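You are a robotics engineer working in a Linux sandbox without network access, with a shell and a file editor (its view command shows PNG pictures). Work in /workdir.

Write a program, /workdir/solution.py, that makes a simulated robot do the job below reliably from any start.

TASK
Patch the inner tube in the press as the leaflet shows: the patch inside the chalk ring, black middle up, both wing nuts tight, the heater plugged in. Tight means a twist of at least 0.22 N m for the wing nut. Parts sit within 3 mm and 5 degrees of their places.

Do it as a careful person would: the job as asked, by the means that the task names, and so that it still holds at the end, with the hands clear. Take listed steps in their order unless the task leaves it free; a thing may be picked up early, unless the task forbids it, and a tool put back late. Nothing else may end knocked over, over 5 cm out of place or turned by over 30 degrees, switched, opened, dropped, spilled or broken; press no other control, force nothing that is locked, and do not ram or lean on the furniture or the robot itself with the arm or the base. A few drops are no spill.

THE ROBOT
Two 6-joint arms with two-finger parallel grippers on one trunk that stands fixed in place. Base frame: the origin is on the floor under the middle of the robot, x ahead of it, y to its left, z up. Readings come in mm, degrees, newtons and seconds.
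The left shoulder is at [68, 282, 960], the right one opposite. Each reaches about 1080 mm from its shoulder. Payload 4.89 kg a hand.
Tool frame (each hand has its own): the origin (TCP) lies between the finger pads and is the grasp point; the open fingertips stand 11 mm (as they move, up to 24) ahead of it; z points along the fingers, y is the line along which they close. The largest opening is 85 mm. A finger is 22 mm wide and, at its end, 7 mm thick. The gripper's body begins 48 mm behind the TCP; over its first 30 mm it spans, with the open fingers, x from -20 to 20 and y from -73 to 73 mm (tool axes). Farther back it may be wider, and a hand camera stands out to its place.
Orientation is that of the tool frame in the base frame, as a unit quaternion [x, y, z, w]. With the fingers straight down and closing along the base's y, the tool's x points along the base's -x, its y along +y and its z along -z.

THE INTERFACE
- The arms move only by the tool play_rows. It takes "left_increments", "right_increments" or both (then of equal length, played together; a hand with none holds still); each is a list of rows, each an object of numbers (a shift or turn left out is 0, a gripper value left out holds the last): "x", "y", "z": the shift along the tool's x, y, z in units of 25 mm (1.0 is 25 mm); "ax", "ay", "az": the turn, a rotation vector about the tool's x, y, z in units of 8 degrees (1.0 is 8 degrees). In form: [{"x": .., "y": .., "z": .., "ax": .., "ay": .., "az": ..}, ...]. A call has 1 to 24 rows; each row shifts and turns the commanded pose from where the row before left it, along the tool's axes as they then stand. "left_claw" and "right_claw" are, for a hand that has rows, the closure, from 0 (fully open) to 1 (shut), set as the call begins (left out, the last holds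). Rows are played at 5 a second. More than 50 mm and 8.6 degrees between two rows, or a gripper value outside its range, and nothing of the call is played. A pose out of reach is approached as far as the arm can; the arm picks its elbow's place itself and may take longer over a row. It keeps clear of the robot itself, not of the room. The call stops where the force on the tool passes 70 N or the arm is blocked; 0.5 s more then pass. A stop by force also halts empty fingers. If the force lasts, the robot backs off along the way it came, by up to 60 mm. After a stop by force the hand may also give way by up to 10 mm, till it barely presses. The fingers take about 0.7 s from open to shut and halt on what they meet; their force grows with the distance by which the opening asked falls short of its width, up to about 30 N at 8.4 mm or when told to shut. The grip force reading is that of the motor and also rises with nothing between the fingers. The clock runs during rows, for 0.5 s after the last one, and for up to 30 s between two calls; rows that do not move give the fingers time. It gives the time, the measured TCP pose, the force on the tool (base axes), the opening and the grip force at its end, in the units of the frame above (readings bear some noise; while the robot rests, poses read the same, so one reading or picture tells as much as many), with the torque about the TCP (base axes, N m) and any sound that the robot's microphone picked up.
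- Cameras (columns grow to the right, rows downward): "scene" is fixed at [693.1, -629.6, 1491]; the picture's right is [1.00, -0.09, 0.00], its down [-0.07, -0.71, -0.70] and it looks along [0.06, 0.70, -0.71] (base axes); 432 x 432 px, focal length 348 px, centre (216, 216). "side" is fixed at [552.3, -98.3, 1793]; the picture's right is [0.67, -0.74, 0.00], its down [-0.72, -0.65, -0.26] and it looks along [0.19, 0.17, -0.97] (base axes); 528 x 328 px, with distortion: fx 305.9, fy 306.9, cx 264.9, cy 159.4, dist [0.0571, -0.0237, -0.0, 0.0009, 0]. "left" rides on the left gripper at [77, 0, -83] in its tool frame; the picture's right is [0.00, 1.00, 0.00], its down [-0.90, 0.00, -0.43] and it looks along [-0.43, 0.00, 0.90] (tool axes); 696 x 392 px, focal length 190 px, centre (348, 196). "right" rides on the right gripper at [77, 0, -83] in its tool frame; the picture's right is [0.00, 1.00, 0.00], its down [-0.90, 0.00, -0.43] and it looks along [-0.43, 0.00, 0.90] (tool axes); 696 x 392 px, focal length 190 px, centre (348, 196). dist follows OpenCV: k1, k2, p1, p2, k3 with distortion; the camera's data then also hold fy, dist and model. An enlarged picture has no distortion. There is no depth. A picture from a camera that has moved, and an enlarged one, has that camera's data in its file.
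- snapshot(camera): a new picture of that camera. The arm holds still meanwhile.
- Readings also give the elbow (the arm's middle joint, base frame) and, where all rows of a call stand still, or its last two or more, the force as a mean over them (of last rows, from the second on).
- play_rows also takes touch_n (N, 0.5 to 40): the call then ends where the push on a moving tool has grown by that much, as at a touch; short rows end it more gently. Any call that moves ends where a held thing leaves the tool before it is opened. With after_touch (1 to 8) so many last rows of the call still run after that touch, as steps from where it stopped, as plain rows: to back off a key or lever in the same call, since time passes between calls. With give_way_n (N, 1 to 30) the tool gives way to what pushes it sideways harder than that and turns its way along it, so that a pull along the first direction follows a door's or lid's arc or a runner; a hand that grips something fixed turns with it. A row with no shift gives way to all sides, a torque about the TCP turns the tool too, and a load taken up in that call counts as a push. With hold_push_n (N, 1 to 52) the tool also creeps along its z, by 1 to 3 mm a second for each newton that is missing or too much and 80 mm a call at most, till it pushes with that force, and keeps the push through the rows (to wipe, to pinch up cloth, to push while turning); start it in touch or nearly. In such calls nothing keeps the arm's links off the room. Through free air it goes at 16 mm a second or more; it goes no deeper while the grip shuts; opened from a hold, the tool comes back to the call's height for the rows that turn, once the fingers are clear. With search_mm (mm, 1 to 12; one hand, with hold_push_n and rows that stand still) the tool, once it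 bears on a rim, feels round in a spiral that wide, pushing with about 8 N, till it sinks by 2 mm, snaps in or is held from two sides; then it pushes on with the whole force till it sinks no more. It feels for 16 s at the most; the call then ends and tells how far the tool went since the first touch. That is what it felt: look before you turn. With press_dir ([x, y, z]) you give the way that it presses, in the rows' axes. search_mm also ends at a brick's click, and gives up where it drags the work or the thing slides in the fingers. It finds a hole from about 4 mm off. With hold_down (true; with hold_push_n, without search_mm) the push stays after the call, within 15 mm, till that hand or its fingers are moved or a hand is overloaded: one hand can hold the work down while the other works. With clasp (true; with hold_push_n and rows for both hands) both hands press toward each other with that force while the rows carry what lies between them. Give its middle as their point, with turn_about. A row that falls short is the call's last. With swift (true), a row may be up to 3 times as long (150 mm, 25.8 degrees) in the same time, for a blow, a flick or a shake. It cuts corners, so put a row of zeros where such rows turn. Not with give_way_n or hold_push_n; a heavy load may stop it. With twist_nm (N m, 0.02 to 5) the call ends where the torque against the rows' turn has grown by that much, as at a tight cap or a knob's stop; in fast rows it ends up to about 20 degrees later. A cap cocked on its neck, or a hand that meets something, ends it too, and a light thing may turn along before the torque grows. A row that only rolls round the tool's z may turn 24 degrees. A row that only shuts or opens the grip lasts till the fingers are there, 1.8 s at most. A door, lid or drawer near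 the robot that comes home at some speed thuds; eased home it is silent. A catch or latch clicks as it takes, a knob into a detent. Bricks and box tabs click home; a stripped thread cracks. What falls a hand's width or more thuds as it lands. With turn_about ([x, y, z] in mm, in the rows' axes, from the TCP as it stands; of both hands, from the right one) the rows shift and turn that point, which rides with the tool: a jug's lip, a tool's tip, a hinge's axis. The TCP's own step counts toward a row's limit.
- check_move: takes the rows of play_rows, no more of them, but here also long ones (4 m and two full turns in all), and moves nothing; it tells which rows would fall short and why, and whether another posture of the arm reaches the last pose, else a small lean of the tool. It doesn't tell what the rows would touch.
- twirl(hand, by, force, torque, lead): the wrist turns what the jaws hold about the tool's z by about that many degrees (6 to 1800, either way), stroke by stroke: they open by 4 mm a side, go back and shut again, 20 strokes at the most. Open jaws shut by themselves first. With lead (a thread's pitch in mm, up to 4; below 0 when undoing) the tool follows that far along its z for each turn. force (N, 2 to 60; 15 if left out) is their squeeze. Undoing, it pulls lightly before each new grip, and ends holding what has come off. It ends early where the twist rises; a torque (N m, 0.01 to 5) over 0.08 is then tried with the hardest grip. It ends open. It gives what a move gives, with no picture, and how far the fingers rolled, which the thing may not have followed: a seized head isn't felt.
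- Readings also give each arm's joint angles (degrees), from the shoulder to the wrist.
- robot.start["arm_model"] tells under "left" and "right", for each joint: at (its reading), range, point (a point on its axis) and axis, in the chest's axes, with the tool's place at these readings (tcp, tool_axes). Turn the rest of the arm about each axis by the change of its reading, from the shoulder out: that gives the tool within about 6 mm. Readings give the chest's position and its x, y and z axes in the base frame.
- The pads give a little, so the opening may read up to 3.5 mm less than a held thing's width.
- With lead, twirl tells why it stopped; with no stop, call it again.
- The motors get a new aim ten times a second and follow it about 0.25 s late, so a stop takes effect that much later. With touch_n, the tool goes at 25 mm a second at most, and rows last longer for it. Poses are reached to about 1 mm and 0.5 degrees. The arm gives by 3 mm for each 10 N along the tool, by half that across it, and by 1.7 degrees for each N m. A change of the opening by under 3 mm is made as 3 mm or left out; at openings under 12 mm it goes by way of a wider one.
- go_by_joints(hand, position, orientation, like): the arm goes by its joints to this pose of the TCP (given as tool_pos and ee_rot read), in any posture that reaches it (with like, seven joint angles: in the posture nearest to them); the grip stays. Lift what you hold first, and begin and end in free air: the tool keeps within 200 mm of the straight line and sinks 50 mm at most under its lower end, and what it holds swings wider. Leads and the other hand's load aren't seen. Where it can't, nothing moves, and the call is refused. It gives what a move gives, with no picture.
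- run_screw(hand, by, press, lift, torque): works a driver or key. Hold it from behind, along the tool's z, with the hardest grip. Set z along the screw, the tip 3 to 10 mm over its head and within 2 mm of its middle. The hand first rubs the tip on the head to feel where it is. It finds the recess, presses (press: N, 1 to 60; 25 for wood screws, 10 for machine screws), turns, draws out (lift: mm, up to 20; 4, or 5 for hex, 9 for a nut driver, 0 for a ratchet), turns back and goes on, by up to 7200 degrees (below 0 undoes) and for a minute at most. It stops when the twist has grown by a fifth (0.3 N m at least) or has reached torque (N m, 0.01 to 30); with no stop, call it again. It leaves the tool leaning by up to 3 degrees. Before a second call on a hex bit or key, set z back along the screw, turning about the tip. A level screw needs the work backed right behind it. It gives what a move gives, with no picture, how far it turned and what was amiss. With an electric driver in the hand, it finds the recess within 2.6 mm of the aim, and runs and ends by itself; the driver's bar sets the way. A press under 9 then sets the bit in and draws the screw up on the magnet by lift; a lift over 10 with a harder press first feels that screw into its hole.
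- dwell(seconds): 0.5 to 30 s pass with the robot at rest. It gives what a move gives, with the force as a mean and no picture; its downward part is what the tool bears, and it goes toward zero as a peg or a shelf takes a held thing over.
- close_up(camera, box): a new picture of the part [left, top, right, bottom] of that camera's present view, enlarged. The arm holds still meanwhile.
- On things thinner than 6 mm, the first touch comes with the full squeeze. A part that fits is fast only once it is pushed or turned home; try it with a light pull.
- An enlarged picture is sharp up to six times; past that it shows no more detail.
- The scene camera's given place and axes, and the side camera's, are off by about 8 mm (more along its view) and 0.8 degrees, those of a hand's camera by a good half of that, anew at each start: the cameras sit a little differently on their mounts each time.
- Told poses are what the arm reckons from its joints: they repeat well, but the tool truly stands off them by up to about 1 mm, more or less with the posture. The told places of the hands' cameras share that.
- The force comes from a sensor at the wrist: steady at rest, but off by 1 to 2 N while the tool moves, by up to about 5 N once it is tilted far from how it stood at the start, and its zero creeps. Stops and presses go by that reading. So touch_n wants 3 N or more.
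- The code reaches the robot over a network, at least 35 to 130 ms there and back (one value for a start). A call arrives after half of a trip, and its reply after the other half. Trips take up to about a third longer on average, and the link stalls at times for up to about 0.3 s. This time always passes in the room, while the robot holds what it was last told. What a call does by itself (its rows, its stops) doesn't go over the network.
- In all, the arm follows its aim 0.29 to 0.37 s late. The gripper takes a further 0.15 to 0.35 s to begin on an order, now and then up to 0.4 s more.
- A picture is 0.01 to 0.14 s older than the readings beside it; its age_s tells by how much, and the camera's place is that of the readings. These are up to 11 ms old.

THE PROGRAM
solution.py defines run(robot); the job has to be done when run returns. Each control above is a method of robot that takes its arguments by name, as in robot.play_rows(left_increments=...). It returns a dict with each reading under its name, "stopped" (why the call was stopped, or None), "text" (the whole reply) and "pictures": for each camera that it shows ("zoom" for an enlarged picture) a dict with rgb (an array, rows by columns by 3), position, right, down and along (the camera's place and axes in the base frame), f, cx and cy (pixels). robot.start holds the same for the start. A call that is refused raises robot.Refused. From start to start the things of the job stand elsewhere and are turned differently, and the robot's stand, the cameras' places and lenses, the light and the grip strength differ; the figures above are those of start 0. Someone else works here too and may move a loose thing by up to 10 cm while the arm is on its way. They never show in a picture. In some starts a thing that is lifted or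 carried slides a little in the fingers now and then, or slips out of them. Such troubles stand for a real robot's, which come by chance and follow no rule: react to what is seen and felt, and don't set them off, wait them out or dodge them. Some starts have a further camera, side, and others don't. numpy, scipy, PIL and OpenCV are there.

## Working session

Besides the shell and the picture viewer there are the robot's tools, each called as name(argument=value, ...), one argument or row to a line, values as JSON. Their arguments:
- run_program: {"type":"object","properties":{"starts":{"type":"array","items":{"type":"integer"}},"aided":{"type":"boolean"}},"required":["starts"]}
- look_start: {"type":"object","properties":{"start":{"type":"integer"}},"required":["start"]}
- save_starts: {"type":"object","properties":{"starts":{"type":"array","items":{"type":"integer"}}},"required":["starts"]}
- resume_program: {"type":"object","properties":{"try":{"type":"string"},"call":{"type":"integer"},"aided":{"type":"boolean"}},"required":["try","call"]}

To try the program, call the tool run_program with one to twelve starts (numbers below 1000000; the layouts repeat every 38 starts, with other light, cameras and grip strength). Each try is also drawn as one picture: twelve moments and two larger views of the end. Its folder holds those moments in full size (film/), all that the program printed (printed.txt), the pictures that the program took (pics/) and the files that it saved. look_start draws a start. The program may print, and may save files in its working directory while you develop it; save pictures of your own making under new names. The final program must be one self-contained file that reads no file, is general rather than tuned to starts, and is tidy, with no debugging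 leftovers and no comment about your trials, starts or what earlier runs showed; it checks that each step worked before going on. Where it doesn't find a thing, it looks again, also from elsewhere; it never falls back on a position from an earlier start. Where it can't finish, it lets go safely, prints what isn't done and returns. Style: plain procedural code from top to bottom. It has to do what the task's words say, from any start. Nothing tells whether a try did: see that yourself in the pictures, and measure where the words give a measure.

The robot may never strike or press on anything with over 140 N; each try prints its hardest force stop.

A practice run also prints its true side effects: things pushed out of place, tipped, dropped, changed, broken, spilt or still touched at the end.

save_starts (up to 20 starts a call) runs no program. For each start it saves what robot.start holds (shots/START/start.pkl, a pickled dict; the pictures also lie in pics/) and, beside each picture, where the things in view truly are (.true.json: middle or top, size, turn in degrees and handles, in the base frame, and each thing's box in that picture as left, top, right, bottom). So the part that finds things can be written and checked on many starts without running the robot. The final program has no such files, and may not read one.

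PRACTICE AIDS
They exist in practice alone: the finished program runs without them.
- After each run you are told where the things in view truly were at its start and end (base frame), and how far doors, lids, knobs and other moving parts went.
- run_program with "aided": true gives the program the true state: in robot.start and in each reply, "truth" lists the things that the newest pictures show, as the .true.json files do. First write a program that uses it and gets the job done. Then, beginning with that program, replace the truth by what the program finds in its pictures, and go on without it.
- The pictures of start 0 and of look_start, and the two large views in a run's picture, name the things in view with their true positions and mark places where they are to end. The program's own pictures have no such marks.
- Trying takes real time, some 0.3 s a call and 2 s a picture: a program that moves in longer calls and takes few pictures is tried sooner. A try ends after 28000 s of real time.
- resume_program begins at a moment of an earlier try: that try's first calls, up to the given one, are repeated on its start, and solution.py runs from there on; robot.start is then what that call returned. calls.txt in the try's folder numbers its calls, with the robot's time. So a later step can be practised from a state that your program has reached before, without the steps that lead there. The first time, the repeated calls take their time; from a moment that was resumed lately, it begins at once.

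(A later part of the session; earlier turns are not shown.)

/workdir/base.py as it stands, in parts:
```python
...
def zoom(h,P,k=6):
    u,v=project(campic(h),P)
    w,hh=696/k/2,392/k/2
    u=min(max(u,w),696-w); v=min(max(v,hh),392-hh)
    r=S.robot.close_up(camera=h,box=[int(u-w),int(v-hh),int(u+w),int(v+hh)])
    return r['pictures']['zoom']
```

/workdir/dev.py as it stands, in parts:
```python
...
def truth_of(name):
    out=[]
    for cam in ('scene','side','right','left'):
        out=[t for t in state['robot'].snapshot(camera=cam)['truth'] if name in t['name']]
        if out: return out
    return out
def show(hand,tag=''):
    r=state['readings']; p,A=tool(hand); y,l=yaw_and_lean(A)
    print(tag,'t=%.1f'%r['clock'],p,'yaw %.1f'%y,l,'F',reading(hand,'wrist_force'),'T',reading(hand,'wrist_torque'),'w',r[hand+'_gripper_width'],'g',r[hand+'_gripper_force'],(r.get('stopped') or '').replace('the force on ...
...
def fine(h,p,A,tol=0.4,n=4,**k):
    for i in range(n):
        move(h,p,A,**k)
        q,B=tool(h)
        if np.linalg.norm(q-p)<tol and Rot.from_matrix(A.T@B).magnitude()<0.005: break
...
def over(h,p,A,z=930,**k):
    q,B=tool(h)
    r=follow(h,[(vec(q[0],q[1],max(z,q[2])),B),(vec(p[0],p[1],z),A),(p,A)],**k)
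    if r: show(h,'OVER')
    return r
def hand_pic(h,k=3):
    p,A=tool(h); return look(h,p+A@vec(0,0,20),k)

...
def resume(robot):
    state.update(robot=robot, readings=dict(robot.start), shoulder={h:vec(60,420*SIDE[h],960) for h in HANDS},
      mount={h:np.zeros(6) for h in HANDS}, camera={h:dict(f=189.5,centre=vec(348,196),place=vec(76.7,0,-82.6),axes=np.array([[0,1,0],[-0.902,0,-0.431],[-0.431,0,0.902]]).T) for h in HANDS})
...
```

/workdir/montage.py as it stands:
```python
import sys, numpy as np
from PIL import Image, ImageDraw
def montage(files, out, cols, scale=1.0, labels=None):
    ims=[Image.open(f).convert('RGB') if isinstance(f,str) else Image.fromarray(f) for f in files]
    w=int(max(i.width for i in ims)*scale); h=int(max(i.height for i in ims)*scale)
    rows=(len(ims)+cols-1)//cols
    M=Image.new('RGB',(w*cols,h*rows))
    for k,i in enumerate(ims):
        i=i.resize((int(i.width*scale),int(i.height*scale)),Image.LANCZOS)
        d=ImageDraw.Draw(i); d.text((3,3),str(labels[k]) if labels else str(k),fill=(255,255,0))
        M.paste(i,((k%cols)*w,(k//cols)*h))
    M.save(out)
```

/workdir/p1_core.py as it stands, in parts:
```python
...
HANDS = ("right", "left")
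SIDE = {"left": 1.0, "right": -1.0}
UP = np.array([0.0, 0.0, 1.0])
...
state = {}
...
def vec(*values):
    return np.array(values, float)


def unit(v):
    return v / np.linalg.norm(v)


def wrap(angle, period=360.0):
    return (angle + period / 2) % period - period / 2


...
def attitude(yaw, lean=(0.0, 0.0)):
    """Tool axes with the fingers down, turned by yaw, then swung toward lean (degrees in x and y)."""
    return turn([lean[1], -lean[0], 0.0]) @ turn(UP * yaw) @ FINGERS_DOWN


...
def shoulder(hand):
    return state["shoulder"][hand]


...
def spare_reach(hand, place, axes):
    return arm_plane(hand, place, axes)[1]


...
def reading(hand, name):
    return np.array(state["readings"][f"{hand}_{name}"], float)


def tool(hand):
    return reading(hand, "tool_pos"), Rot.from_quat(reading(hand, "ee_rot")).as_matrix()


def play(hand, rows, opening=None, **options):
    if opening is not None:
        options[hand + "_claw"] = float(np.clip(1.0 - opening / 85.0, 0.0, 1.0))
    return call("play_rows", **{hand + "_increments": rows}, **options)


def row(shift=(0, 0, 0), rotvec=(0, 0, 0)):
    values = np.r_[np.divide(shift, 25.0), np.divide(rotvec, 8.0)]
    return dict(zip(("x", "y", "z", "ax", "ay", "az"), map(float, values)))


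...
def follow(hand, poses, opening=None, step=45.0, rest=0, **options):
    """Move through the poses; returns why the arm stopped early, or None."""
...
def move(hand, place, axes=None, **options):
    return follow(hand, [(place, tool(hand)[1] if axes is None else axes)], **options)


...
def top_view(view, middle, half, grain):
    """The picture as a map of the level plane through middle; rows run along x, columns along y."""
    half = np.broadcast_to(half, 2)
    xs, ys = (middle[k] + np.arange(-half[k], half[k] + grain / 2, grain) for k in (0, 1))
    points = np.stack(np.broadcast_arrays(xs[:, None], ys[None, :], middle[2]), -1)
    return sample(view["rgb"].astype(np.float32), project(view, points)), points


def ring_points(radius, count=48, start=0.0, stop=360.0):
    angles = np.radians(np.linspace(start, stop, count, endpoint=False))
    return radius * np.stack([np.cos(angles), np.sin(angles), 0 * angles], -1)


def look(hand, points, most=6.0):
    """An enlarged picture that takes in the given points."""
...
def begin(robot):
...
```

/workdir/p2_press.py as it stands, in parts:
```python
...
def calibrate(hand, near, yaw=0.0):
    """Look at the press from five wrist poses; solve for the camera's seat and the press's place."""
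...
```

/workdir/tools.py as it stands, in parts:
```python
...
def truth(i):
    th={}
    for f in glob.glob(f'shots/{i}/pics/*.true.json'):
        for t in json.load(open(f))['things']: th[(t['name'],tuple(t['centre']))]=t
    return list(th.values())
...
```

```bash
cd /workdir
cat > exp.py <<'EOF'

def note(r): print('   ',[l for l in r['text'].split('\n') if not l.startswith(('left_','right','clock','chest'))])
def plug():
    t=truth_of('heater plug')[0]; print('   plug',t['centre'],t['yaw'],t['tilt'],t['foot_top_z']); return t
def run(robot):
    resume(robot)
    h='right'
    p,A=tool(h); off=A.T@(vec(690,34.5,864)-p)
    A=attitude(0,(50,0))
    q=vec(690.6,35,865)-A@off
    fine(h,q,A,tol=0.3); plug(); show(h,'above'); hand_pic(h,4)
    move(h,q-UP*20,A,touch_n=3,step=1); show(h,'touch'); plug(); hand_pic(h,4)
    for k in range(20):
        r=play(h,[row(A.T@(-UP*1.0))]+[row()]*2); show(h,'step'); 
        if 'sound' in r: note(r)
        if reading(h,'wrist_force')[2]>40 or r['stopped']: break
    plug(); hand_pic(h,4)
EOF
cat p1_core.py p2_press.py dev.py exp.py > solution.py
```

```text
(no output)
```

resume_program(
  try="016_start28",
  call=224,
  aided=true,
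)

```text
start 28: the program ran to its end; ended at 409 s after 29 calls; force stops 0; side effects: tp plug is still touched; picture: runs/021_start28/film.png
truly, at the start (base frame, mm): rubber patch middle [538.0, 110.0, 761.0], turned -87.0 degrees; round mould plate middle [587.0, -30.0, 744.0], turned -20.0 degrees; heater block middle [567.0, 292.0, 762.0], turned -45.0 degrees; clamp bar middle [703.0, -272.0, 745.0], turned 19.0 degrees; wing nut middle [618.0, -151.0, 750.0], turned 5.0 degrees; wing nut middle [639.0, -101.0, 750.0], turned -95.0 degrees; heater plug middle [833.0, -61.0, 749.0], turned 84.0 degrees; blue plug middle [676.0, 538.0, 746.0], turned -90.0 degrees; patch rest middle [538.0, 110.0, 750.0], turned -87.0 degrees; blue plug middle [676.0, 584.0, 746.0], turned -90.0 degrees; blue lead middle [579.0, 561.0, 743.0]; orange plug middle [676.0, 636.0, 746.0], turned -90.0 degrees
truly, at the end (base frame, mm): round mould plate middle [691.0, 35.0, 787.0], turned -20.0 degrees; heater block middle [691.0, 35.0, 813.0], turned -90.0 degrees; clamp bar middle [690.0, 36.0, 822.0], turned 90.0 degrees; wing nut middle [636.0, 35.0, 837.0], turned 31.0 degrees; wing nut middle [744.0, 35.0, 837.0], turned -147.0 degrees; heater plug middle [691.0, 35.0, 848.0], turned 0.0 degrees; heater lead middle [814.0, 13.0, 843.0]; patch rest middle [538.0, 110.0, 750.0], turned -87.0 degrees; punctured inner tube middle [903.0, 35.0, 760.0]; blue lead middle [579.0, 561.0, 743.0]; leaflet middle [1044.0, 35.0, 1033.0], turned -90.0 degrees; blue plug middle [676.0, 538.0, 746.0], turned -90.0 degrees; orange lead middle [579.0, 659.0, 743.0]; blue plug middle [676.0, 584.0, 746.0], turned -90.0 degrees; orange plug middle [676.0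, 636.0, 746.0], turned -90.0 degrees
-0.11 -0.01] w 17.9 g 31.6 
touch t=383.0 [671.7  34.8 868.4] yaw 0.0 [50.05 -0.12] F [ 0.5 -0.4 -1.3] T [0.09 0.   0.04] w 17.9 g 31.6 stopped in row 12 (right hand): touch
   plug [691.0, 35.0, 857.0] 0.0 0 [832.0, 882.0]
step t=384.4 [671.6  34.8 868.3] yaw 0.0 [50.05 -0.12] F [ 0.8 -0.1  1.4] T [ 0.07 -0.12  0.02] w 17.9 g 32.1 
step t=385.7 [671.6  34.8 867.9] yaw 0.0 [50.05 -0.12] F [1.8 0.3 1.6] T [ 0.05 -0.06 -0.01] w 17.9 g 32.1 
step t=387.0 [671.7  34.9 867.2] yaw -0.0 [50.16 -0.12] F [1.2 0.2 3.1] T [ 0.04 -0.18 -0.02] w 17.9 g 31.5 
step t=388.2 [671.7  34.9 866.8] yaw -0.0 [50.31 -0.12] F [ 1.2 -0.2  4.4] T [ 0.05 -0.17  0.01] w 17.9 g 31.3 
step t=389.5 [671.7  35.  865.2] yaw -0.0 [50.16 -0.12] F [0.9 0.2 4.4] T [ 0.02 -0.12 -0.04] w 17.9 g 31.5 
step t=390.8 [671.7  35.  864.9] yaw -0.0 [50.31 -0.12] F [3.  0.3 3.4] T [ 0.04 -0.14 -0.01] w 17.9 g 31.7 
step t=392.1 [671.6  34.9 864.3] yaw -0.0 [50.41  0.  ] F [ 1.7 -0.2  5.7] T [ 0.05 -0.16 -0.01] w 17.9 g 32.2 
step t=393.4 [671.5  34.9 864. ] yaw -0.1 [50.57 -0.06] F [ 0.7 -0.5  8.2] T [ 0.03 -0.16 -0.02] w 17.9 g 31.6 
step t=394.7 [671.3  35.  863.7] yaw -0.1 [50.57 -0.06] F [-1.  -0.8  9. ] T [ 0.03 -0.19 -0.02] w 17.9 g 32.1 
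step t=396.0 [671.3  35.  863.4] yaw -0.1 [50.57 -0.06] F [ 3.2 -0.4  8.4] T [ 0.04 -0.25 -0.01] w 17.9 g 31.3 
step t=397.3 [671.4  34.9 863.2] yaw -0.1 [50.67 -0.06] F [ 1.7 -1.  10.9] T [ 0.05 -0.28  0.01] w 17.9 g 31.7 
step t=398.6 [671.4  34.9 862.9] yaw -0.1 [50.82 -0.06] F [-2.  -1.9 13. ] T [ 0.02 -0.18 -0.01] w 17.9 g 32.2 
step t=399.9 [671.1  34.9 862.6] yaw -0.1 [50.93 -0.06] F [-1.8 -1.8 14.3] T [-0.01 -0.23 -0.05] w 17.9 g 32.1 
step t=401.1 [671.3  34.9 860.9] yaw -0.1 [50.82 -0.06] F [ 1.6 -1.6 11.5] T [ 0.04 -0.27  0.01] w 17.9 g 32.2 
step t=402.4 [671.2  35.  859.8] yaw -0.1 [50.82 -0.06] F [ 1.9 -1.2 11. ] T [ 0.02 -0.24 -0.02] w 17.9 g 32.1 
step t=403.7 [671.3  34.8 858.8] yaw -0.1 [50.93  0.06] F [ 3.3  0.9 11.8] T [ 0.01 -0.34 -0.04] w 17.9 g 31.7 
step t=405.0 [671.4  34.9 858.8] yaw -0.1 [50.67 -0.06] F [ 3.3 -0.4 12.5] T [ 0.   -0.2  -0.04] w 17.9 g 31.6 
step t=406.3 [671.3  34.9 858.7] yaw -0.3 [50.93  0.01] F [ 2.7  0.3 15.7] T [ 0.02 -0.29 -0.01] w 17.9 g 31.8 
step t=407.6 [671.2  34.8 858.7] yaw -0.1 [51.03  0.06] F [ 3.7  0.3 17.2] T [ 0.03 -0.27  0.01] w 17.9 g 31.6 
step t=408.9 [671.2  34.8 858.7] yaw -0.3 [51.08  0.01] F [ 1.1 -0.1 20.3] T [-0.02 -0.27 -0.03] w 17.9 g 31.8 
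   plug [691.0, 35.0, 848.0] 0.0 1 [823.0, 873.0]
```

```bash
cd /workdir && head -12 runs/021_start28/printed.txt | cut -c1-130; python3 -c "
from montage import montage; import glob
f=sorted(glob.glob('runs/021_start28/pics/*zoom.png'))[-3:]
montage(f,'m1.png',3,0.7)"
```

```text
   plug [691.0, 34.0, 866.0] 0.0 0 [841.0, 891.0]
above t=380.0 [671.5  34.9 876.9] yaw 0.0 [50.05 -0.12] F [ 0.2 -0.2 -2.1] T [ 0.04 -0.11 -0.01] w 17.9 g 31.6 
touch t=383.0 [671.7  34.8 868.4] yaw 0.0 [50.05 -0.12] F [ 0.5 -0.4 -1.3] T [0.09 0.   0.04] w 17.9 g 31.6 stopped in row 12 (rig
   plug [691.0, 35.0, 857.0] 0.0 0 [832.0, 882.0]
step t=384.4 [671.6  34.8 868.3] yaw 0.0 [50.05 -0.12] F [ 0.8 -0.1  1.4] T [ 0.07 -0.12  0.02] w 17.9 g 32.1 
step t=385.7 [671.6  34.8 867.9] yaw 0.0 [50.05 -0.12] F [1.8 0.3 1.6] T [ 0.05 -0.06 -0.01] w 17.9 g 32.1 
step t=387.0 [671.7  34.9 867.2] yaw -0.0 [50.16 -0.12] F [1.2 0.2 3.1] T [ 0.04 -0.18 -0.02] w 17.9 g 31.5 
step t=388.2 [671.7  34.9 866.8] yaw -0.0 [50.31 -0.12] F [ 1.2 -0.2  4.4] T [ 0.05 -0.17  0.01] w 17.9 g 31.3 
step t=389.5 [671.7  35.  865.2] yaw -0.0 [50.16 -0.12] F [0.9 0.2 4.4] T [ 0.02 -0.12 -0.04] w 17.9 g 31.5 
step t=390.8 [671.7  35.  864.9] yaw -0.0 [50.31 -0.12] F [3.  0.3 3.4] T [ 0.04 -0.14 -0.01] w 17.9 g 31.7 
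step t=392.1 [671.6  34.9 864.3] yaw -0.0 [50.41  0.  ] F [ 1.7 -0.2  5.7] T [ 0.05 -0.16 -0.01] w 17.9 g 32.2 
step t=393.4 [671.5  34.9 864. ] yaw -0.1 [50.57 -0.06] F [ 0.7 -0.5  8.2] T [ 0.03 -0.16 -0.02] w 17.9 g 31.6 
```

View /workdir/m1.png

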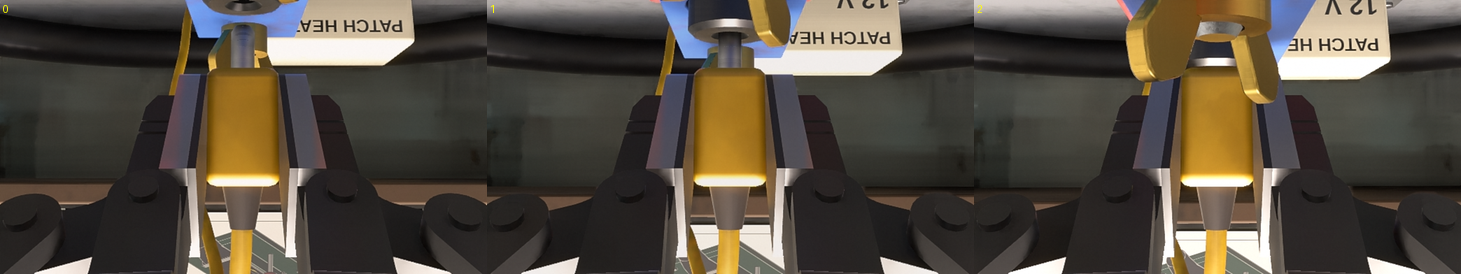

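```bash
cd /workdir
cat > t_lay.py <<'EOF'
from tools import *
R=np.array([60,-420]);L=np.array([60,420])
rel={}
for i in range(38):
    T=truth(i); g=lambda n:[t for t in T if n in t['name'] and t['name']!='patch rest' or t['name']==n]
    tube=g('inner tube')[0]['centre']; ring=np.array([tube[0]-213.5,tube[1]])
    s=f"{i:2d} ring {ring[0]:.0f},{ring[1]:.0f} R{np.linalg.norm(ring-R):.0f} L{np.linalg.norm(ring-L):.0f} |"
    for n in ('rubber patch','mould plate','heater block','clamp bar','wing nut','heater plug'):
        for t in g(n):
            c=np.array(t['centre'][:2]); d=np.linalg.norm(c-R); rel.setdefault(n,[]).append(np.r_[c-ring,c])
            s+=f" {n.split()[1][:3]} {d:.0f}"+(f"*L{np.linalg.norm(c-L):.0f}" if d>926 and 'plug' not in n else '')
    print(s)
for n,v in rel.items(): print(n,np.min(v,0),np.max(v,0))
EOF
python3 t_lay.py
```

```text
Traceback (most recent call last):
  File "/workdir/t_lay.py", line 6, in <module>
    tube=g('inner tube')[0]['centre']; ring=np.array([tube[0]-213.5,tube[1]])
         ~~~~~~~~~~~~~~~^^^
IndexError: list index out of range
```

```bash
cd /workdir && python3 - <<'EOF'
import re
s=open('t_lay.py').read()
s=s.replace("    tube=g(","    if not g('inner tube'): print(i,'no tube',[t['name'] for t in T]); continue\n    tube=g(")
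open('t_lay.py','w').write(s)
EOF
python3 t_lay.py
```

```text
0 no tube ['rubber patch', 'round mould plate', 'heater block', 'clamp bar', 'wing nut', 'wing nut', 'heater plug', 'patch rest', 'blue lead', 'blue plug', 'blue plug', 'orange lead', 'orange plug']
1 no tube ['rubber patch', 'round mould plate', 'heater block', 'clamp bar', 'wing nut', 'wing nut', 'heater plug', 'blue lead', 'blue plug', 'blue plug', 'patch rest', 'orange lead', 'orange plug']
2 no tube ['rubber patch', 'round mould plate', 'heater block', 'clamp bar', 'wing nut', 'wing nut', 'heater plug', 'patch rest', 'blue lead']
3 no tube ['rubber patch', 'round mould plate', 'heater block', 'clamp bar', 'wing nut', 'wing nut', 'heater plug', 'blue lead', 'patch rest', 'blue plug', 'blue plug', 'orange lead']
4 no tube ['rubber patch', 'round mould plate', 'heater block', 'clamp bar', 'wing nut', 'wing nut', 'heater plug', 'patch rest', 'blue plug']
 5 ring 740,-165 R726 L897 | pat 648 pla 707 blo 826 bar 583 nut 597 nut 517 plu 839
6 no tube ['rubber patch', 'round mould plate', 'heater block', 'clamp bar', 'wing nut', 'wing nut', 'heater plug', 'blue lead', 'blue plug', 'blue plug']
7 no tube ['rubber patch', 'round mould plate', 'heater block', 'clamp bar', 'wing nut', 'wing nut', 'heater plug', 'patch rest']
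8 no tube ['rubber patch', 'round mould plate', 'heater block', 'clamp bar', 'wing nut', 'wing nut', 'heater plug', 'patch rest']
9 no tube ['rubber patch', 'round mould plate', 'heater block', 'clamp bar', 'wing nut', 'wing nut', 'heater plug', 'patch rest', 'blue lead', 'blue plug']
10 no tube ['rubber patch', 'round mould plate', 'heater block', 'clamp bar', 'wing nut', 'wing nut', 'heater plug', 'patch rest', 'blue lead']
11 no tube ['rubber patch', 'round mould plate', 'heater block', 'clamp bar', 'wing nut', 'wing nut', 'heater plug', 'patch rest', 'blue lead', 'blue plug']
12 no tube ['rubber patch', 'round mould plate', 'heater block', 'clamp bar', 'wing nut', 'wing nut', 'heater plug', 'blue plug', 'blue lead', 'patch rest', 'blue plug', 'orange plug', 'orange lead', 'orange plug']
13 no tube ['rubber patch', 'round mould plate', 'heater block', 'clamp bar', 'wing nut', 'wing nut', 'heater plug', 'patch rest', 'blue lead']
14 no tube ['rubber patch', 'round mould plate', 'heater block', 'clamp bar', 'wing nut', 'wing nut', 'heater plug', 'patch rest', 'blue lead']
15 no tube ['rubber patch', 'round mould plate', 'heater block', 'clamp bar', 'wing nut', 'wing nut', 'heater plug', 'patch rest']
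16 no tube ['rubber patch', 'round mould plate', 'heater block', 'clamp bar', 'wing nut', 'wing nut', 'heater plug', 'patch rest', 'heater lead']
17 no tube ['rubber patch', 'round mould plate', 'heater block', 'clamp bar', 'wing nut', 'wing nut', 'heater plug', 'patch rest']
18 no tube ['rubber patch', 'round mould plate', 'heater block', 'clamp bar', 'wing nut', 'wing nut', 'heater plug']
19 no tube ['rubber patch', 'round mould plate', 'heater block', 'clamp bar', 'wing nut', 'wing nut', 'heater plug', 'blue lead', 'blue plug', 'patch rest', 'blue plug', 'orange lead', 'orange plug']
20 no tube ['rubber patch', 'round mould plate', 'heater block', 'clamp bar', 'wing nut', 'wing nut', 'heater plug', 'patch rest', 'blue lead', 'blue plug', 'blue plug']
21 no tube ['rubber patch', 'round mould plate', 'heater block', 'clamp bar', 'wing nut', 'wing nut', 'heater plug', 'blue lead', 'blue plug', 'patch rest', 'blue plug', 'orange lead']
22 no tube ['rubber patch', 'round mould plate', 'heater block', 'clamp bar', 'wing nut', 'wing nut', 'heater plug', 'patch rest', 'blue plug']
23 no tube ['rubber patch', 'round mould plate', 'heater block', 'clamp bar', 'wing nut', 'wing nut', 'heater plug', 'patch rest', 'blue lead']
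24 no tube ['rubber patch', 'round mould plate', 'heater block', 'clamp bar', 'wing nut', 'wing nut', 'heater plug', 'patch rest', 'blue lead', 'blue plug', 'heater lead', 'blue plug']
25 no tube ['rubber patch', 'round mould plate', 'heater block', 'clamp bar', 'wing nut', 'wing nut', 'heater plug', 'patch rest', 'blue lead', 'blue plug']
26 no tube ['rubber patch', 'round mould plate', 'heater block', 'clamp bar', 'wing nut', 'wing nut', 'heater plug', 'patch rest', 'blue lead', 'blue plug']
27 no tube ['rubber patch', 'round mould plate', 'heater block', 'clamp bar', 'wing nut', 'wing nut', 'heater plug', 'patch rest', 'blue lead']
28 no tube ['rubber patch', 'round mould plate', 'heater block', 'clamp bar', 'wing nut', 'wing nut', 'heater plug', 'blue plug', 'patch rest', 'blue plug', 'blue lead', 'orange plug']
29 no tube ['rubber patch', 'round mould plate', 'heater block', 'clamp bar', 'wing nut', 'wing nut', 'heater plug', 'patch rest', 'blue lead']
30 no tube ['rubber patch', 'round mould plate', 'heater block', 'clamp bar', 'wing nut', 'wing nut', 'heater plug', 'patch rest', 'blue lead', 'blue plug', 'blue plug']
31 no tube ['rubber patch', 'round mould plate', 'heater block', 'clamp bar', 'wing nut', 'wing nut', 'heater plug', 'patch rest']
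32 no tube ['rubber patch', 'round mould plate', 'heater block', 'clamp bar', 'wing nut', 'wing nut', 'heater plug', 'patch rest', 'heater lead']
33 no tube ['rubber patch', 'round mould plate', 'heater block', 'clamp bar', 'wing nut', 'wing nut', 'heater plug', 'blue lead', 'patch rest', 'blue plug', 'blue plug']
34 no tube ['rubber patch', 'round mould plate', 'heater block', 'clamp bar', 'wing nut', 'wing nut', 'heater plug', 'patch rest', 'blue lead', 'blue plug']
35 no tube ['rubber patch', 'round mould plate', 'heater block', 'clamp bar', 'wing nut', 'wing nut', 'heater plug', 'patch rest', 'blue lead', 'blue plug', 'blue plug', 'orange lead']
36 no tube ['rubber patch', 'round mould plate', 'heater block', 'clamp bar', 'wing nut', 'wing nut', 'heater plug', 'patch rest', 'blue lead']
37 no tube ['rubber patch', 'round mould plate', 'heater block', 'clamp bar', 'wing nut', 'wing nut', 'heater plug', 'patch rest']
rubber patch [-134.5   95.   605.   -70. ] [-134.5   95.   605.   -70. ]
mould plate [-102.5  153.   637.   -12. ] [-102.5  153.   637.   -12. ]
heater block [-66.5 299.  673.  134. ] [-66.5 299.  673.  134. ]
clamp bar [ -96.5 -260.   643.  -425. ] [ -96.5 -260.   643.  -425. ]
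wing nut [-196.5  -71.   543.  -236. ] [-150.5   22.   589.  -143. ]
heater plug [ 151.5 -143.   891.  -308. ] [ 151.5 -143.   891.  -308. ]
```

```bash
cd /workdir && cat > exp.py <<'EOF'
import pickle
def reachable(hand,p,yaw,most=10):
    out=unit((p-shoulder(hand))[:2])
    for l in range(most+1):
        A=attitude(yaw,l*out)
        if spare_reach(hand,p,A)>4: return A
def find_base(views):
    best=(0,None)
    for v in views:
        im,pts=top_view(v,vec(760,0,755),(260,420),4.0)
        g=(im[...,1]-np.maximum(im[...,0],im[...,2]))/(im[...,1]+10)
        m=cv2.GaussianBlur((g>0.08).astype(np.float32),(0,0),12)
        if m.max()>best[0]: best=(m.max(),pts[np.unravel_index(m.argmax(),m.shape)])
    return best[1]
def run(robot):
    begin(robot)
    data=dict(survey=[],parts=[],truth={})
    def keep():
        for t in state['readings']['truth']: data['truth'].setdefault((t['name'],tuple(t['centre'])),t)
    keep()
    for h in HANDS:
        y=200*SIDE[h]
        follow(h,[(vec(600,y,1130),attitude(0,(12,0)))],opening=85,rest=2)
        data['survey'].append(look(h,[vec(x,y+d,740) for x in (470,1000) for d in (-330,330)])); keep()
    follow('left',[(vec(480,450,1080),attitude(0))])
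    base=find_base(data['survey']); print('base',base)
    ring,yaw=calibrate('right',vec(base[0],base[1],780))
    data.update(ring=ring,mount=state['mount']['right'])
    h='right'
    for n in ('rubber patch','mould plate','heater block','clamp bar','wing nut','heater plug'):
        for t in [t for t in list(data['truth'].values()) if n in t['name']]:
            c=np.array(t['centre'],float)
            yaw=wrap(t['yaw']+(90 if n in('heater block','clamp bar') else 0),180)
            if n in ('rubber patch','mould plate','heater plug'): yaw=0
            z=880 if np.linalg.norm((c-ring)[:2])<170 or n=='heater plug' or np.random.rand()<0.3 else c[2]+60
            p=vec(c[0],c[1],z); out=unit((p-shoulder(h))*[1,1,0])
            while reachable(h,p,yaw) is None: p=p-out*10
            over(h,p,reachable(h,p,yaw),z=920,rest=2)
            v=look(h,c+np.r_[ring_points(85 if n in('heater block','clamp bar') else 55,8)])
            now=[u for u in state['readings']['truth'] if n in u['name']]
            data['parts'].append((n,v,now,tool(h)))
    pickle.dump(data,open('data.pkl','wb'))
EOF
cat p1_core.py p2_press.py dev.py exp.py > solution.py
```

```text
(no output)
```

run_program(
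  starts=[39,41,54,58,68,46,52,61,48,59,50,73],
  aided=true,
)

```text
start 39: the program crashed; ended at 24 s after 15 calls; force stops 0; side effects: none; picture: runs/022_start39/film.png
truly, at the start (base frame, mm): rubber patch middle [604.0, 108.0, 761.0], turned -78.0 degrees; round mould plate middle [761.0, 135.0, 744.0], turned 122.0 degrees; heater block middle [722.0, 274.0, 762.0], turned -88.0 degrees; clamp bar middle [676.0, -339.0, 745.0], turned 102.0 degrees; wing nut middle [602.0, -29.0, 750.0], turned 21.0 degrees; wing nut middle [647.0, -210.0, 750.0], turned -19.0 degrees; heater plug middle [859.0, -194.0, 749.0], turned 95.0 degrees; blue plug middle [726.0, 438.0, 746.0], turned -90.0 degrees; blue lead middle [629.0, 461.0, 743.0]; blue plug middle [726.0, 484.0, 746.0], turned -90.0 degrees; orange plug middle [726.0, 536.0, 746.0], turned -90.0 degrees; patch rest middle [604.0, 108.0, 750.0], turned -78.0 degrees; orange lead middle [629.0, 559.0, 743.0]; orange plug middle [726.0, 582.0, 746.0], turned -90.0 degrees
truly, at the end (base frame, mm): rubber patch middle [604.0, 108.0, 761.0], turned -78.0 degrees; round mould plate middle [761.0, 135.0, 744.0], turned 122.0 degrees; heater block middle [722.0, 274.0, 762.0], turned -88.0 degrees; clamp bar middle [676.0, -339.0, 745.0], turned 102.0 degrees; wing nut middle [602.0, -29.0, 750.0], turned 21.0 degrees; wing nut middle [647.0, -210.0, 750.0], turned -19.0 degrees; heater plug middle [859.0, -194.0, 749.0], turned 95.0 degrees; patch rest middle [604.0, 108.0, 750.0], turned -78.0 degrees; punctured inner tube middle [953.0, -66.0, 761.0]; heater lead middle [941.0, -200.0, 744.0]; blue lead middle [629.0, 461.0, 743.0]; orange lead middle [629.0, 559.0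, 743.0]; leaflet middle [1102.0, -40.0, 1033.0], turned -90.0 degrees; blue plug middle [726.0, 438.0, 746.0], turned -90.0 degrees; blue plug middle [726.0, 484.0, 746.0], turned -90.0 degrees; orange plug middle [726.0, 536.0, 746.0], turned -90.0 degrees
base [692. -60. 755.]
Traceback (most recent call last):
  File "solution.py", line 353, in run
    ring,yaw=calibrate('right',vec(base[0],base[1],780))
             ~~~~~~~~~^^^^^^^^^^^^^^^^^^^^^^^^^^^^^^^^^^
  File "solution.py", line 290, in calibrate
    solution = least_squares(misfit, np.r_[state["mount"][hand], near, yaw], loss="cauchy", f_scale=0.5)
  File "solution.py", line 288, in misfit
    return np.r_[np.concatenate(errors).ravel(), x[:3] / 50, x[3:6] / 5]
                 ~~~~~~~~~~~~~~^^^^^^^^
ValueError: need at least one array to concatenate

start 41: the program crashed; ended at 25 s after 15 calls; force stops 0; side effects: none; picture: runs/022_start41/film.png
truly, at the start (base frame, mm): rubber patch middle [722.0, 3.0, 761.0], turned -110.0 degrees; round mould plate middle [855.0, 58.0, 744.0], turned -97.0 degrees; heater block middle [796.0, 197.0, 762.0], turned 88.0 degrees; clamp bar middle [813.0, -342.0, 745.0], turned -108.0 degrees; wing nut middle [685.0, -134.0, 750.0], turned 133.0 degrees; wing nut middle [747.0, -84.0, 750.0], turned 46.0 degrees; heater plug middle [938.0, -246.0, 749.0], turned 84.0 degrees; blue lead middle [729.0, 411.0, 743.0]; patch rest middle [722.0, 3.0, 750.0], turned -110.0 degrees; blue plug middle [826.0, 388.0, 746.0], turned -90.0 degrees; blue plug middle [826.0, 434.0, 746.0], turned -90.0 degrees; orange lead middle [729.0, 509.0, 743.0]; orange plug middle [826.0, 486.0, 746.0], turned -90.0 degrees
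truly, at the end (base frame, mm): rubber patch middle [722.0, 3.0, 761.0], turned -110.0 degrees; round mould plate middle [855.0, 58.0, 744.0], turned -97.0 degrees; heater block middle [796.0, 197.0, 762.0], turned 88.0 degrees; clamp bar middle [813.0, -342.0, 745.0], turned -108.0 degrees; wing nut middle [685.0, -134.0, 750.0], turned 133.0 degrees; wing nut middle [747.0, -84.0, 750.0], turned 46.0 degrees; heater plug middle [938.0, -246.0, 749.0], turned 84.0 degrees; patch rest middle [722.0, 3.0, 750.0], turned -110.0 degrees; punctured inner tube middle [1053.0, -115.0, 761.0]; heater lead middle [1021.0, -251.0, 744.0]; leaflet middle [1194.0, -115.0, 1033.0], turned -90.0 degrees; blue lead middle [729.0, 411.0, 743.0]; orange lead middle [729.0, 509.0, 743.0]
base [ 796. -112.  755.]
Traceback (most recent call last):
  File "solution.py", line 353, in run
    ring,yaw=calibrate('right',vec(base[0],base[1],780))
             ~~~~~~~~~^^^^^^^^^^^^^^^^^^^^^^^^^^^^^^^^^^
  File "solution.py", line 290, in calibrate
    solution = least_squares(misfit, np.r_[state["mount"][hand], near, yaw], loss="cauchy", f_scale=0.5)
  File "solution.py", line 288, in misfit
    return np.r_[np.concatenate(errors).ravel(), x[:3] / 50, x[3:6] / 5]
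                 ~~~~~~~~~~~~~~^^^^^^^^
ValueError: need at least one array to concatenate

start 54: the program ran to its end; ended at 51 s after 29 calls; force stops 0; side effects: none; picture: runs/022_start54/film.png
truly, at the start (base frame, mm): rubber patch middle [584.0, 5.0, 761.0], turned -85.0 degrees; round mould plate middle [749.0, -279.0, 744.0], turned -30.0 degrees; heater block middle [631.0, 167.0, 762.0], turned -179.0 degrees; clamp bar middle [747.0, -410.0, 745.0], turned 138.0 degrees; wing nut middle [613.0, -118.0, 750.0], turned -83.0 degrees; wing nut middle [612.0, -358.0, 750.0], turned 147.0 degrees; heater plug middle [836.0, -266.0, 749.0], turned 92.0 degrees; patch rest middle [584.0, 5.0, 750.0], turned -85.0 degrees
truly, at the end (base frame, mm): rubber patch middle [584.0, 5.0, 761.0], turned -85.0 degrees; round mould plate middle [749.0, -279.0, 744.0], turned -30.0 degrees; heater block middle [631.0, 167.0, 762.0], turned -179.0 degrees; clamp bar middle [747.0, -410.0, 745.0], turned 138.0 degrees; wing nut middle [613.0, -118.0, 750.0], turned -83.0 degrees; wing nut middle [612.0, -358.0, 750.0], turned 147.0 degrees; heater plug middle [836.0, -266.0, 749.0], turned 92.0 degrees; heater lead middle [924.0, -256.0, 744.0]; punctured inner tube middle [953.0, -115.0, 761.0]; leaflet middle [1097.0, -20.0, 1033.0], turned -90.0 degrees; blue lead middle [629.0, 411.0, 743.0]; orange lead middle [629.0, 509.0, 743.0]; patch rest middle [584.0, 5.0, 750.0], turned -85.0 degrees; blue plug middle [726.0, 434.0, 746.0], turned -90.0 degrees; orange plug middle [726.0, 486.0, 746.0], turned -90.0 degrees; blue plug middle [726.0, 388.0, 746.0], turned -90.0 degrees
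base [ 712. -112.  755.]
right calib [5, 5, 4, 5, 5] [   0.03    2.52    1.12   -0.06   -0.27    0.4   739.97 -115.78  780.31   -0.83] 0.47

start 58: the program ran to its end; ended at 46 s after 29 calls; force stops 0; side effects: none; picture: runs/022_start58/film.png
truly, at the start (base frame, mm): rubber patch middle [587.0, 115.0, 761.0], turned -58.0 degrees; round mould plate middle [684.0, 71.0, 744.0], turned 0.0 degrees; heater block middle [660.0, 243.0, 762.0], turned -126.0 degrees; clamp bar middle [605.0, -115.0, 745.0], turned -27.0 degrees; wing nut middle [853.0, -267.0, 748.0], turned 32.0 degrees; wing nut middle [574.0, -319.0, 750.0], turned 70.0 degrees; heater plug middle [858.0, -195.0, 749.0], turned 87.0 degrees; patch rest middle [587.0, 115.0, 750.0], turned -58.0 degrees; blue lead middle [629.0, 461.0, 743.0]
truly, at the end (base frame, mm): rubber patch middle [587.0, 115.0, 761.0], turned -58.0 degrees; round mould plate middle [684.0, 71.0, 744.0], turned 0.0 degrees; heater block middle [660.0, 243.0, 762.0], turned -126.0 degrees; clamp bar middle [605.0, -115.0, 745.0], turned -27.0 degrees; wing nut middle [853.0, -267.0, 748.0], turned 32.0 degrees; wing nut middle [574.0, -319.0, 750.0], turned 70.0 degrees; heater plug middle [858.0, -195.0, 749.0], turned 87.0 degrees; heater lead middle [931.0, -201.0, 744.0]; punctured inner tube middle [952.0, -65.0, 760.0]; leaflet middle [1094.0, -65.0, 1033.0], turned -90.0 degrees; blue lead middle [629.0, 461.0, 743.0]; orange lead middle [629.0, 559.0, 743.0]; blue plug middle [726.0, 438.0, 746.0], turned -90.0 degrees; blue plug middle [726.0, 484.0, 746.0], turned -90.0 degrees; orange plug middle [726.0, 536.0, 746.0], turned -90.0 degrees; patch rest middle [587.0,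 115.0, 750.0], turned -58.0 degrees
base [704. -20. 755.]
right calib [4] [  0.     0.     0.    -0.06   0.02   0.01 736.5  -60.88 792.61   0.02] 0.2

start 68: the program ran to its end; ended at 47 s after 29 calls; force stops 0; side effects: none; picture: runs/022_start68/film.png
truly, at the start (base frame, mm): rubber patch middle [741.0, 56.0, 761.0], turned -62.0 degrees; round mould plate middle [701.0, 93.0, 744.0], turned 140.0 degrees; heater block middle [733.0, 194.0, 762.0], turned 92.0 degrees; clamp bar middle [802.0, -321.0, 745.0], turned 114.0 degrees; wing nut middle [713.0, -161.0, 750.0], turned 164.0 degrees; wing nut middle [669.0, 111.0, 750.0], turned -95.0 degrees; heater plug middle [997.0, -200.0, 749.0], turned 83.0 degrees; patch rest middle [741.0, 56.0, 750.0], turned -62.0 degrees; blue lead middle [729.0, 461.0, 743.0]
truly, at the end (base frame, mm): rubber patch middle [741.0, 56.0, 761.0], turned -62.0 degrees; round mould plate middle [701.0, 93.0, 744.0], turned 140.0 degrees; heater block middle [733.0, 194.0, 762.0], turned 92.0 degrees; clamp bar middle [802.0, -321.0, 745.0], turned 114.0 degrees; wing nut middle [713.0, -161.0, 750.0], turned 164.0 degrees; wing nut middle [669.0, 111.0, 750.0], turned -95.0 degrees; heater plug middle [997.0, -200.0, 749.0], turned 83.0 degrees; heater lead middle [1057.0, -201.0, 744.0]; punctured inner tube middle [1061.0, -63.0, 760.0]; leaflet middle [1194.0, -65.0, 1033.0], turned -90.0 degrees; patch rest middle [741.0, 56.0, 750.0], turned -62.0 degrees; blue lead middle [729.0, 461.0, 743.0]; orange lead middle [729.0, 559.0, 743.0]
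base [796. -56. 755.]
right calib [4, 5, 3, 3] [ -5.09   2.26   9.44   0.24  -0.14  -0.34 839.59 -65.41 779.63   0.05] 0.71

start 46: the program ran to its end; ended at 49 s after 29 calls; force stops 0; side effects: none; picture: runs/022_start46/film.png
truly, at the start (base frame, mm): rubber patch middle [744.0, 83.0, 761.0], turned -102.0 degrees; round mould plate middle [724.0, -36.0, 744.0], turned 0.0 degrees; heater block middle [704.0, 225.0, 762.0], turned 29.0 degrees; clamp bar middle [777.0, -325.0, 745.0], turned 96.0 degrees; wing nut middle [915.0, -243.0, 750.0], turned -136.0 degrees; wing nut middle [772.0, -386.0, 750.0], turned -45.0 degrees; heater plug middle [989.0, -214.0, 749.0], turned 82.0 degrees; patch rest middle [744.0, 83.0, 750.0], turned -102.0 degrees; blue lead middle [729.0, 461.0, 743.0]; blue plug middle [826.0, 438.0, 746.0], turned -90.0 degrees
truly, at the end (base frame, mm): rubber patch middle [744.0, 83.0, 761.0], turned -102.0 degrees; round mould plate middle [724.0, -36.0, 744.0], turned 0.0 degrees; heater block middle [704.0, 225.0, 762.0], turned 29.0 degrees; clamp bar middle [777.0, -325.0, 745.0], turned 96.0 degrees; wing nut middle [915.0, -243.0, 750.0], turned -136.0 degrees; wing nut middle [772.0, -386.0, 750.0], turned -45.0 degrees; heater plug middle [989.0, -214.0, 749.0], turned 82.0 degrees; heater lead middle [1051.0, -206.0, 744.0]; punctured inner tube middle [1053.0, -65.0, 760.0]; leaflet middle [1195.0, -81.0, 1033.0], turned -90.0 degrees; blue lead middle [729.0, 461.0, 743.0]; patch rest middle [744.0, 83.0, 750.0], turned -102.0 degrees; orange lead middle [729.0, 559.0, 743.0]
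base [796. -48. 755.]
right calib [4, 3, 3, 4] [ -1.01   2.13   3.34  -0.25   0.2   -0.33 840.06 -64.81 780.81   0.43] 0.31

start 52: the program ran to its end; ended at 48 s after 29 calls; force stops 0; side effects: none; picture: runs/022_start52/film.png
truly, at the start (base frame, mm): rubber patch middle [679.0, 35.0, 761.0], turned -103.0 degrees; round mould plate middle [901.0, 119.0, 744.0], turned -44.0 degrees; heater block middle [819.0, 330.0, 762.0], turned 128.0 degrees; clamp bar middle [864.0, -338.0, 745.0], turned 10.0 degrees; wing nut middle [745.0, -174.0, 750.0], turned 151.0 degrees; wing nut middle [715.0, -86.0, 750.0], turned -111.0 degrees; heater plug middle [958.0, -184.0, 749.0], turned 84.0 degrees; patch rest middle [679.0, 35.0, 750.0], turned -103.0 degrees
truly, at the end (base frame, mm): rubber patch middle [679.0, 35.0, 761.0], turned -103.0 degrees; round mould plate middle [901.0, 119.0, 744.0], turned -44.0 degrees; heater block middle [819.0, 330.0, 762.0], turned 128.0 degrees; clamp bar middle [864.0, -338.0, 745.0], turned 10.0 degrees; wing nut middle [745.0, -174.0, 750.0], turned 151.0 degrees; wing nut middle [715.0, -86.0, 750.0], turned -111.0 degrees; heater plug middle [958.0, -184.0, 749.0], turned 84.0 degrees; heater lead middle [1033.0, -198.0, 744.0]; punctured inner tube middle [1052.0, -65.0, 761.0]; leaflet middle [1198.0, -75.0, 1033.0], turned -90.0 degrees; patch rest middle [679.0, 35.0, 750.0], turned -103.0 degrees; blue lead middle [729.0, 461.0, 743.0]; orange lead middle [729.0, 559.0, 743.0]
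base [800. -60. 755.]
right calib [5, 3, 4] [  0.43  -1.77   7.71   0.11  -0.2    0.02 839.97 -64.89 780.29  -0.02] 0.17

start 61: the program crashed; ended at 23 s after 15 calls; force stops 0; side effects: none; picture: runs/022_start61/film.png
truly, at the start (base frame, mm): rubber patch middle [663.0, 135.0, 761.0], turned -94.0 degrees; round mould plate middle [629.0, 0.0, 744.0], turned -140.0 degrees; heater block middle [701.0, 261.0, 762.0], turned 169.0 degrees; clamp bar middle [784.0, -217.0, 745.0], turned 164.0 degrees; wing nut middle [621.0, -141.0, 750.0], turned 29.0 degrees; wing nut middle [651.0, -75.0, 750.0], turned -19.0 degrees; heater plug middle [945.0, -96.0, 749.0], turned 81.0 degrees; patch rest middle [663.0, 135.0, 750.0], turned -94.0 degrees
truly, at the end (base frame, mm): rubber patch middle [663.0, 135.0, 761.0], turned -94.0 degrees; round mould plate middle [629.0, 0.0, 744.0], turned -140.0 degrees; heater block middle [701.0, 261.0, 762.0], turned 169.0 degrees; clamp bar middle [784.0, -217.0, 745.0], turned 164.0 degrees; wing nut middle [621.0, -141.0, 750.0], turned 29.0 degrees; wing nut middle [651.0, -75.0, 750.0], turned -19.0 degrees; heater plug middle [945.0, -96.0, 749.0], turned 81.0 degrees; patch rest middle [663.0, 135.0, 750.0], turned -94.0 degrees; punctured inner tube middle [1003.0, -15.0, 761.0]; heater lead middle [1001.0, -135.0, 744.0]; leaflet middle [1143.0, -23.0, 1033.0], turned -91.0 degrees; blue lead middle [679.0, 511.0, 743.0]; orange lead middle [679.0, 609.0, 743.0]; blue plug middle [776.0, 488.0, 746.0], turned -90.0 degrees
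base [744.  -8. 755.]
Traceback (most recent call last):
  File "solution.py", line 353, in run
    ring,yaw=calibrate('right',vec(base[0],base[1],780))
             ~~~~~~~~~^^^^^^^^^^^^^^^^^^^^^^^^^^^^^^^^^^
  File "solution.py", line 290, in calibrate
    solution = least_squares(misfit, np.r_[state["mount"][hand], near, yaw], loss="cauchy", f_scale=0.5)
  File "solution.py", line 288, in misfit
    return np.r_[np.concatenate(errors).ravel(), x[:3] / 50, x[3:6] / 5]
                 ~~~~~~~~~~~~~~^^^^^^^^
ValueError: need at least one array to concatenate

start 48: the program ran to its end; ended at 45 s after 29 calls; force stops 0; side effects: none; picture: runs/022_start48/film.png
truly, at the start (base frame, mm): rubber patch middle [675.0, 52.0, 761.0], turned -99.0 degrees; round mould plate middle [696.0, 260.0, 744.0], turned 14.0 degrees; heater block middle [696.0, 367.0, 762.0], turned 68.0 degrees; clamp bar middle [779.0, -171.0, 745.0], turned 51.0 degrees; wing nut middle [745.0, 171.0, 750.0], turned -79.0 degrees; wing nut middle [761.0, -66.0, 750.0], turned -168.0 degrees; heater plug middle [967.0, -79.0, 749.0], turned 88.0 degrees; patch rest middle [675.0, 52.0, 750.0], turned -99.0 degrees
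truly, at the end (base frame, mm): rubber patch middle [675.0, 52.0, 761.0], turned -99.0 degrees; round mould plate middle [696.0, 260.0, 744.0], turned 14.0 degrees; heater block middle [696.0, 367.0, 762.0], turned 68.0 degrees; clamp bar middle [779.0, -171.0, 745.0], turned 51.0 degrees; wing nut middle [745.0, 171.0, 750.0], turned -79.0 degrees; wing nut middle [761.0, -66.0, 750.0], turned -168.0 degrees; heater plug middle [967.0, -79.0, 749.0], turned 88.0 degrees; heater lead middle [1041.0, -96.0, 744.0]; punctured inner tube middle [1053.0, 35.0, 760.0]; leaflet middle [1198.0, 6.0, 1033.0], turned -90.0 degrees; patch rest middle [675.0, 52.0, 750.0], turned -99.0 degrees; blue lead middle [729.0, 561.0, 743.0]
base [800.  36. 755.]
right calib [3, 3, 3, 5] [  0.01  -0.41   7.5   -0.35   0.41   0.13 839.52  34.99 780.15   0.2 ] 0.33

start 59: the program ran to its end; ended at 51 s after 29 calls; force stops 0; side effects: none; picture: runs/022_start59/film.png
truly, at the start (base frame, mm): rubber patch middle [685.0, 132.0, 761.0], turned -73.0 degrees; round mould plate middle [735.0, 271.0, 744.0], turned -43.0 degrees; heater block middle [656.0, 404.0, 762.0], turned 24.0 degrees; clamp bar middle [793.0, -265.0, 745.0], turned 85.0 degrees; wing nut middle [707.0, -3.0, 750.0], turned -170.0 degrees; wing nut middle [691.0, -149.0, 750.0], turned -92.0 degrees; heater plug middle [999.0, -81.0, 749.0], turned 86.0 degrees; patch rest middle [685.0, 132.0, 750.0], turned -73.0 degrees; blue lead middle [729.0, 561.0, 743.0]
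truly, at the end (base frame, mm): rubber patch middle [685.0, 132.0, 761.0], turned -73.0 degrees; round mould plate middle [735.0, 271.0, 744.0], turned -43.0 degrees; heater block middle [656.0, 404.0, 762.0], turned 24.0 degrees; clamp bar middle [793.0, -265.0, 745.0], turned 85.0 degrees; wing nut middle [707.0, -3.0, 750.0], turned -170.0 degrees; wing nut middle [691.0, -149.0, 750.0], turned -92.0 degrees; heater plug middle [999.0, -81.0, 749.0], turned 86.0 degrees; heater lead middle [1060.0, -95.0, 744.0]; punctured inner tube middle [1053.0, 35.0, 760.0]; leaflet middle [1197.0, 21.0, 1033.0], turned -91.0 degrees; patch rest middle [685.0, 132.0, 750.0], turned -73.0 degrees; blue lead middle [729.0, 561.0, 743.0]
base [796.  60. 755.]
right calib [3, 4, 3, 3] [ -1.87   5.81  -5.19   0.46  -0.13   0.06 840.49  36.48 781.09   0.33] 0.93

start 50: the program ran to its end; ended at 50 s after 30 calls; force stops 0; side effects: none; picture: runs/022_start50/film.png
truly, at the start (base frame, mm): rubber patch middle [587.0, 41.0, 761.0], turned -109.0 degrees; round mould plate middle [584.0, -68.0, 744.0], turned -41.0 degrees; heater block middle [674.0, 148.0, 762.0], turned 173.0 degrees; clamp bar middle [749.0, -343.0, 745.0], turned -172.0 degrees; wing nut middle [606.0, -224.0, 750.0], turned 152.0 degrees; wing nut middle [611.0, -287.0, 750.0], turned -64.0 degrees; heater plug middle [863.0, -219.0, 749.0], turned 89.0 degrees; patch rest middle [587.0, 41.0, 750.0], turned -109.0 degrees; blue lead middle [629.0, 411.0, 743.0]; blue plug middle [726.0, 388.0, 746.0], turned -90.0 degrees; blue plug middle [726.0, 434.0, 746.0], turned -90.0 degrees; orange lead middle [629.0, 509.0, 743.0]; orange plug middle [726.0, 486.0, 746.0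], turned -90.0 degrees
truly, at the end (base frame, mm): rubber patch middle [587.0, 41.0, 761.0], turned -109.0 degrees; round mould plate middle [584.0, -68.0, 744.0], turned -41.0 degrees; heater block middle [674.0, 148.0, 762.0], turned 173.0 degrees; clamp bar middle [749.0, -343.0, 745.0], turned -172.0 degrees; wing nut middle [606.0, -224.0, 750.0], turned 152.0 degrees; wing nut middle [611.0, -287.0, 750.0], turned -64.0 degrees; heater plug middle [863.0, -219.0, 749.0], turned 89.0 degrees; heater lead middle [939.0, -243.0, 744.0]; punctured inner tube middle [953.0, -115.0, 761.0]; leaflet middle [1094.0, -115.0, 1033.0], turned -90.0 degrees; blue lead middle [629.0, 411.0, 743.0]; orange lead middle [629.0, 509.0, 743.0]; patch rest middle [587.0, 41.0, 750.0], turned -109.0 degrees; blue plug middle [726.0, 434.0, 746.0], turned -90.0 degrees; orange plug middle [726.0, 486.0, 746.0], turned -90.0 degrees; blue plug middle [726.0, 388.0, 746.0], turned -90.0 degrees
base [696. -88. 755.]
right calib [4] [   0.      0.      0.      0.31    0.35    0.16  739.09 -118.3   778.84   -0.56] 0.08

start 73: the program crashed; ended at 22 s after 15 calls; force stops 0; side effects: none; picture: runs/022_start73/film.png
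truly, at the start (base frame, mm): rubber patch middle [607.0, 60.0, 761.0], turned -58.0 degrees; round mould plate middle [706.0, 140.0, 744.0], turned -99.0 degrees; heater block middle [608.0, 237.0, 762.0], turned -93.0 degrees; clamp bar middle [753.0, -346.0, 745.0], turned 2.0 degrees; wing nut middle [571.0, -25.0, 750.0], turned 80.0 degrees; wing nut middle [670.0, -357.0, 750.0], turned -155.0 degrees; heater plug middle [866.0, -230.0, 749.0], turned 87.0 degrees; patch rest middle [607.0, 60.0, 750.0], turned -58.0 degrees; blue lead middle [629.0, 411.0, 743.0]; blue plug middle [726.0, 388.0, 746.0], turned -90.0 degrees; heater lead middle [940.0, -246.0, 744.0]
truly, at the end (base frame, mm): rubber patch middle [607.0, 60.0, 761.0], turned -58.0 degrees; round mould plate middle [706.0, 140.0, 744.0], turned -99.0 degrees; heater block middle [608.0, 237.0, 762.0], turned -93.0 degrees; clamp bar middle [753.0, -346.0, 745.0], turned 2.0 degrees; wing nut middle [571.0, -25.0, 750.0], turned 80.0 degrees; wing nut middle [670.0, -357.0, 750.0], turned -155.0 degrees; heater plug middle [866.0, -230.0, 749.0], turned 87.0 degrees; patch rest middle [607.0, 60.0, 750.0], turned -58.0 degrees; punctured inner tube middle [953.0, -115.0, 761.0]; heater lead middle [940.0, -246.0, 744.0]; blue lead middle [629.0, 411.0, 743.0]; orange lead middle [629.0, 509.0, 743.0]; leaflet middle [1097.0, -110.0, 1033.0], turned -90.0 degrees; blue plug middle [726.0, 434.0, 746.0], turned -90.0 degrees; orange plug middle [726.0, 486.0, 746.0], turned -90.0 degrees; blue plug middle [726.0, 388.0, 746.0], turned -90.0 degrees
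base [696. -96. 755.]
Traceback (most recent call last):
  File "solution.py", line 353, in run
    ring,yaw=calibrate('right',vec(base[0],base[1],780))
             ~~~~~~~~~^^^^^^^^^^^^^^^^^^^^^^^^^^^^^^^^^^
  File "solution.py", line 290, in calibrate
    solution = least_squares(misfit, np.r_[state["mount"][hand], near, yaw], loss="cauchy", f_scale=0.5)
  File "solution.py", line 288, in misfit
    return np.r_[np.concatenate(errors).ravel(), x[:3] / 50, x[3:6] / 5]
                 ~~~~~~~~~~~~~~^^^^^^^^
ValueError: need at least one array to concatenate
```

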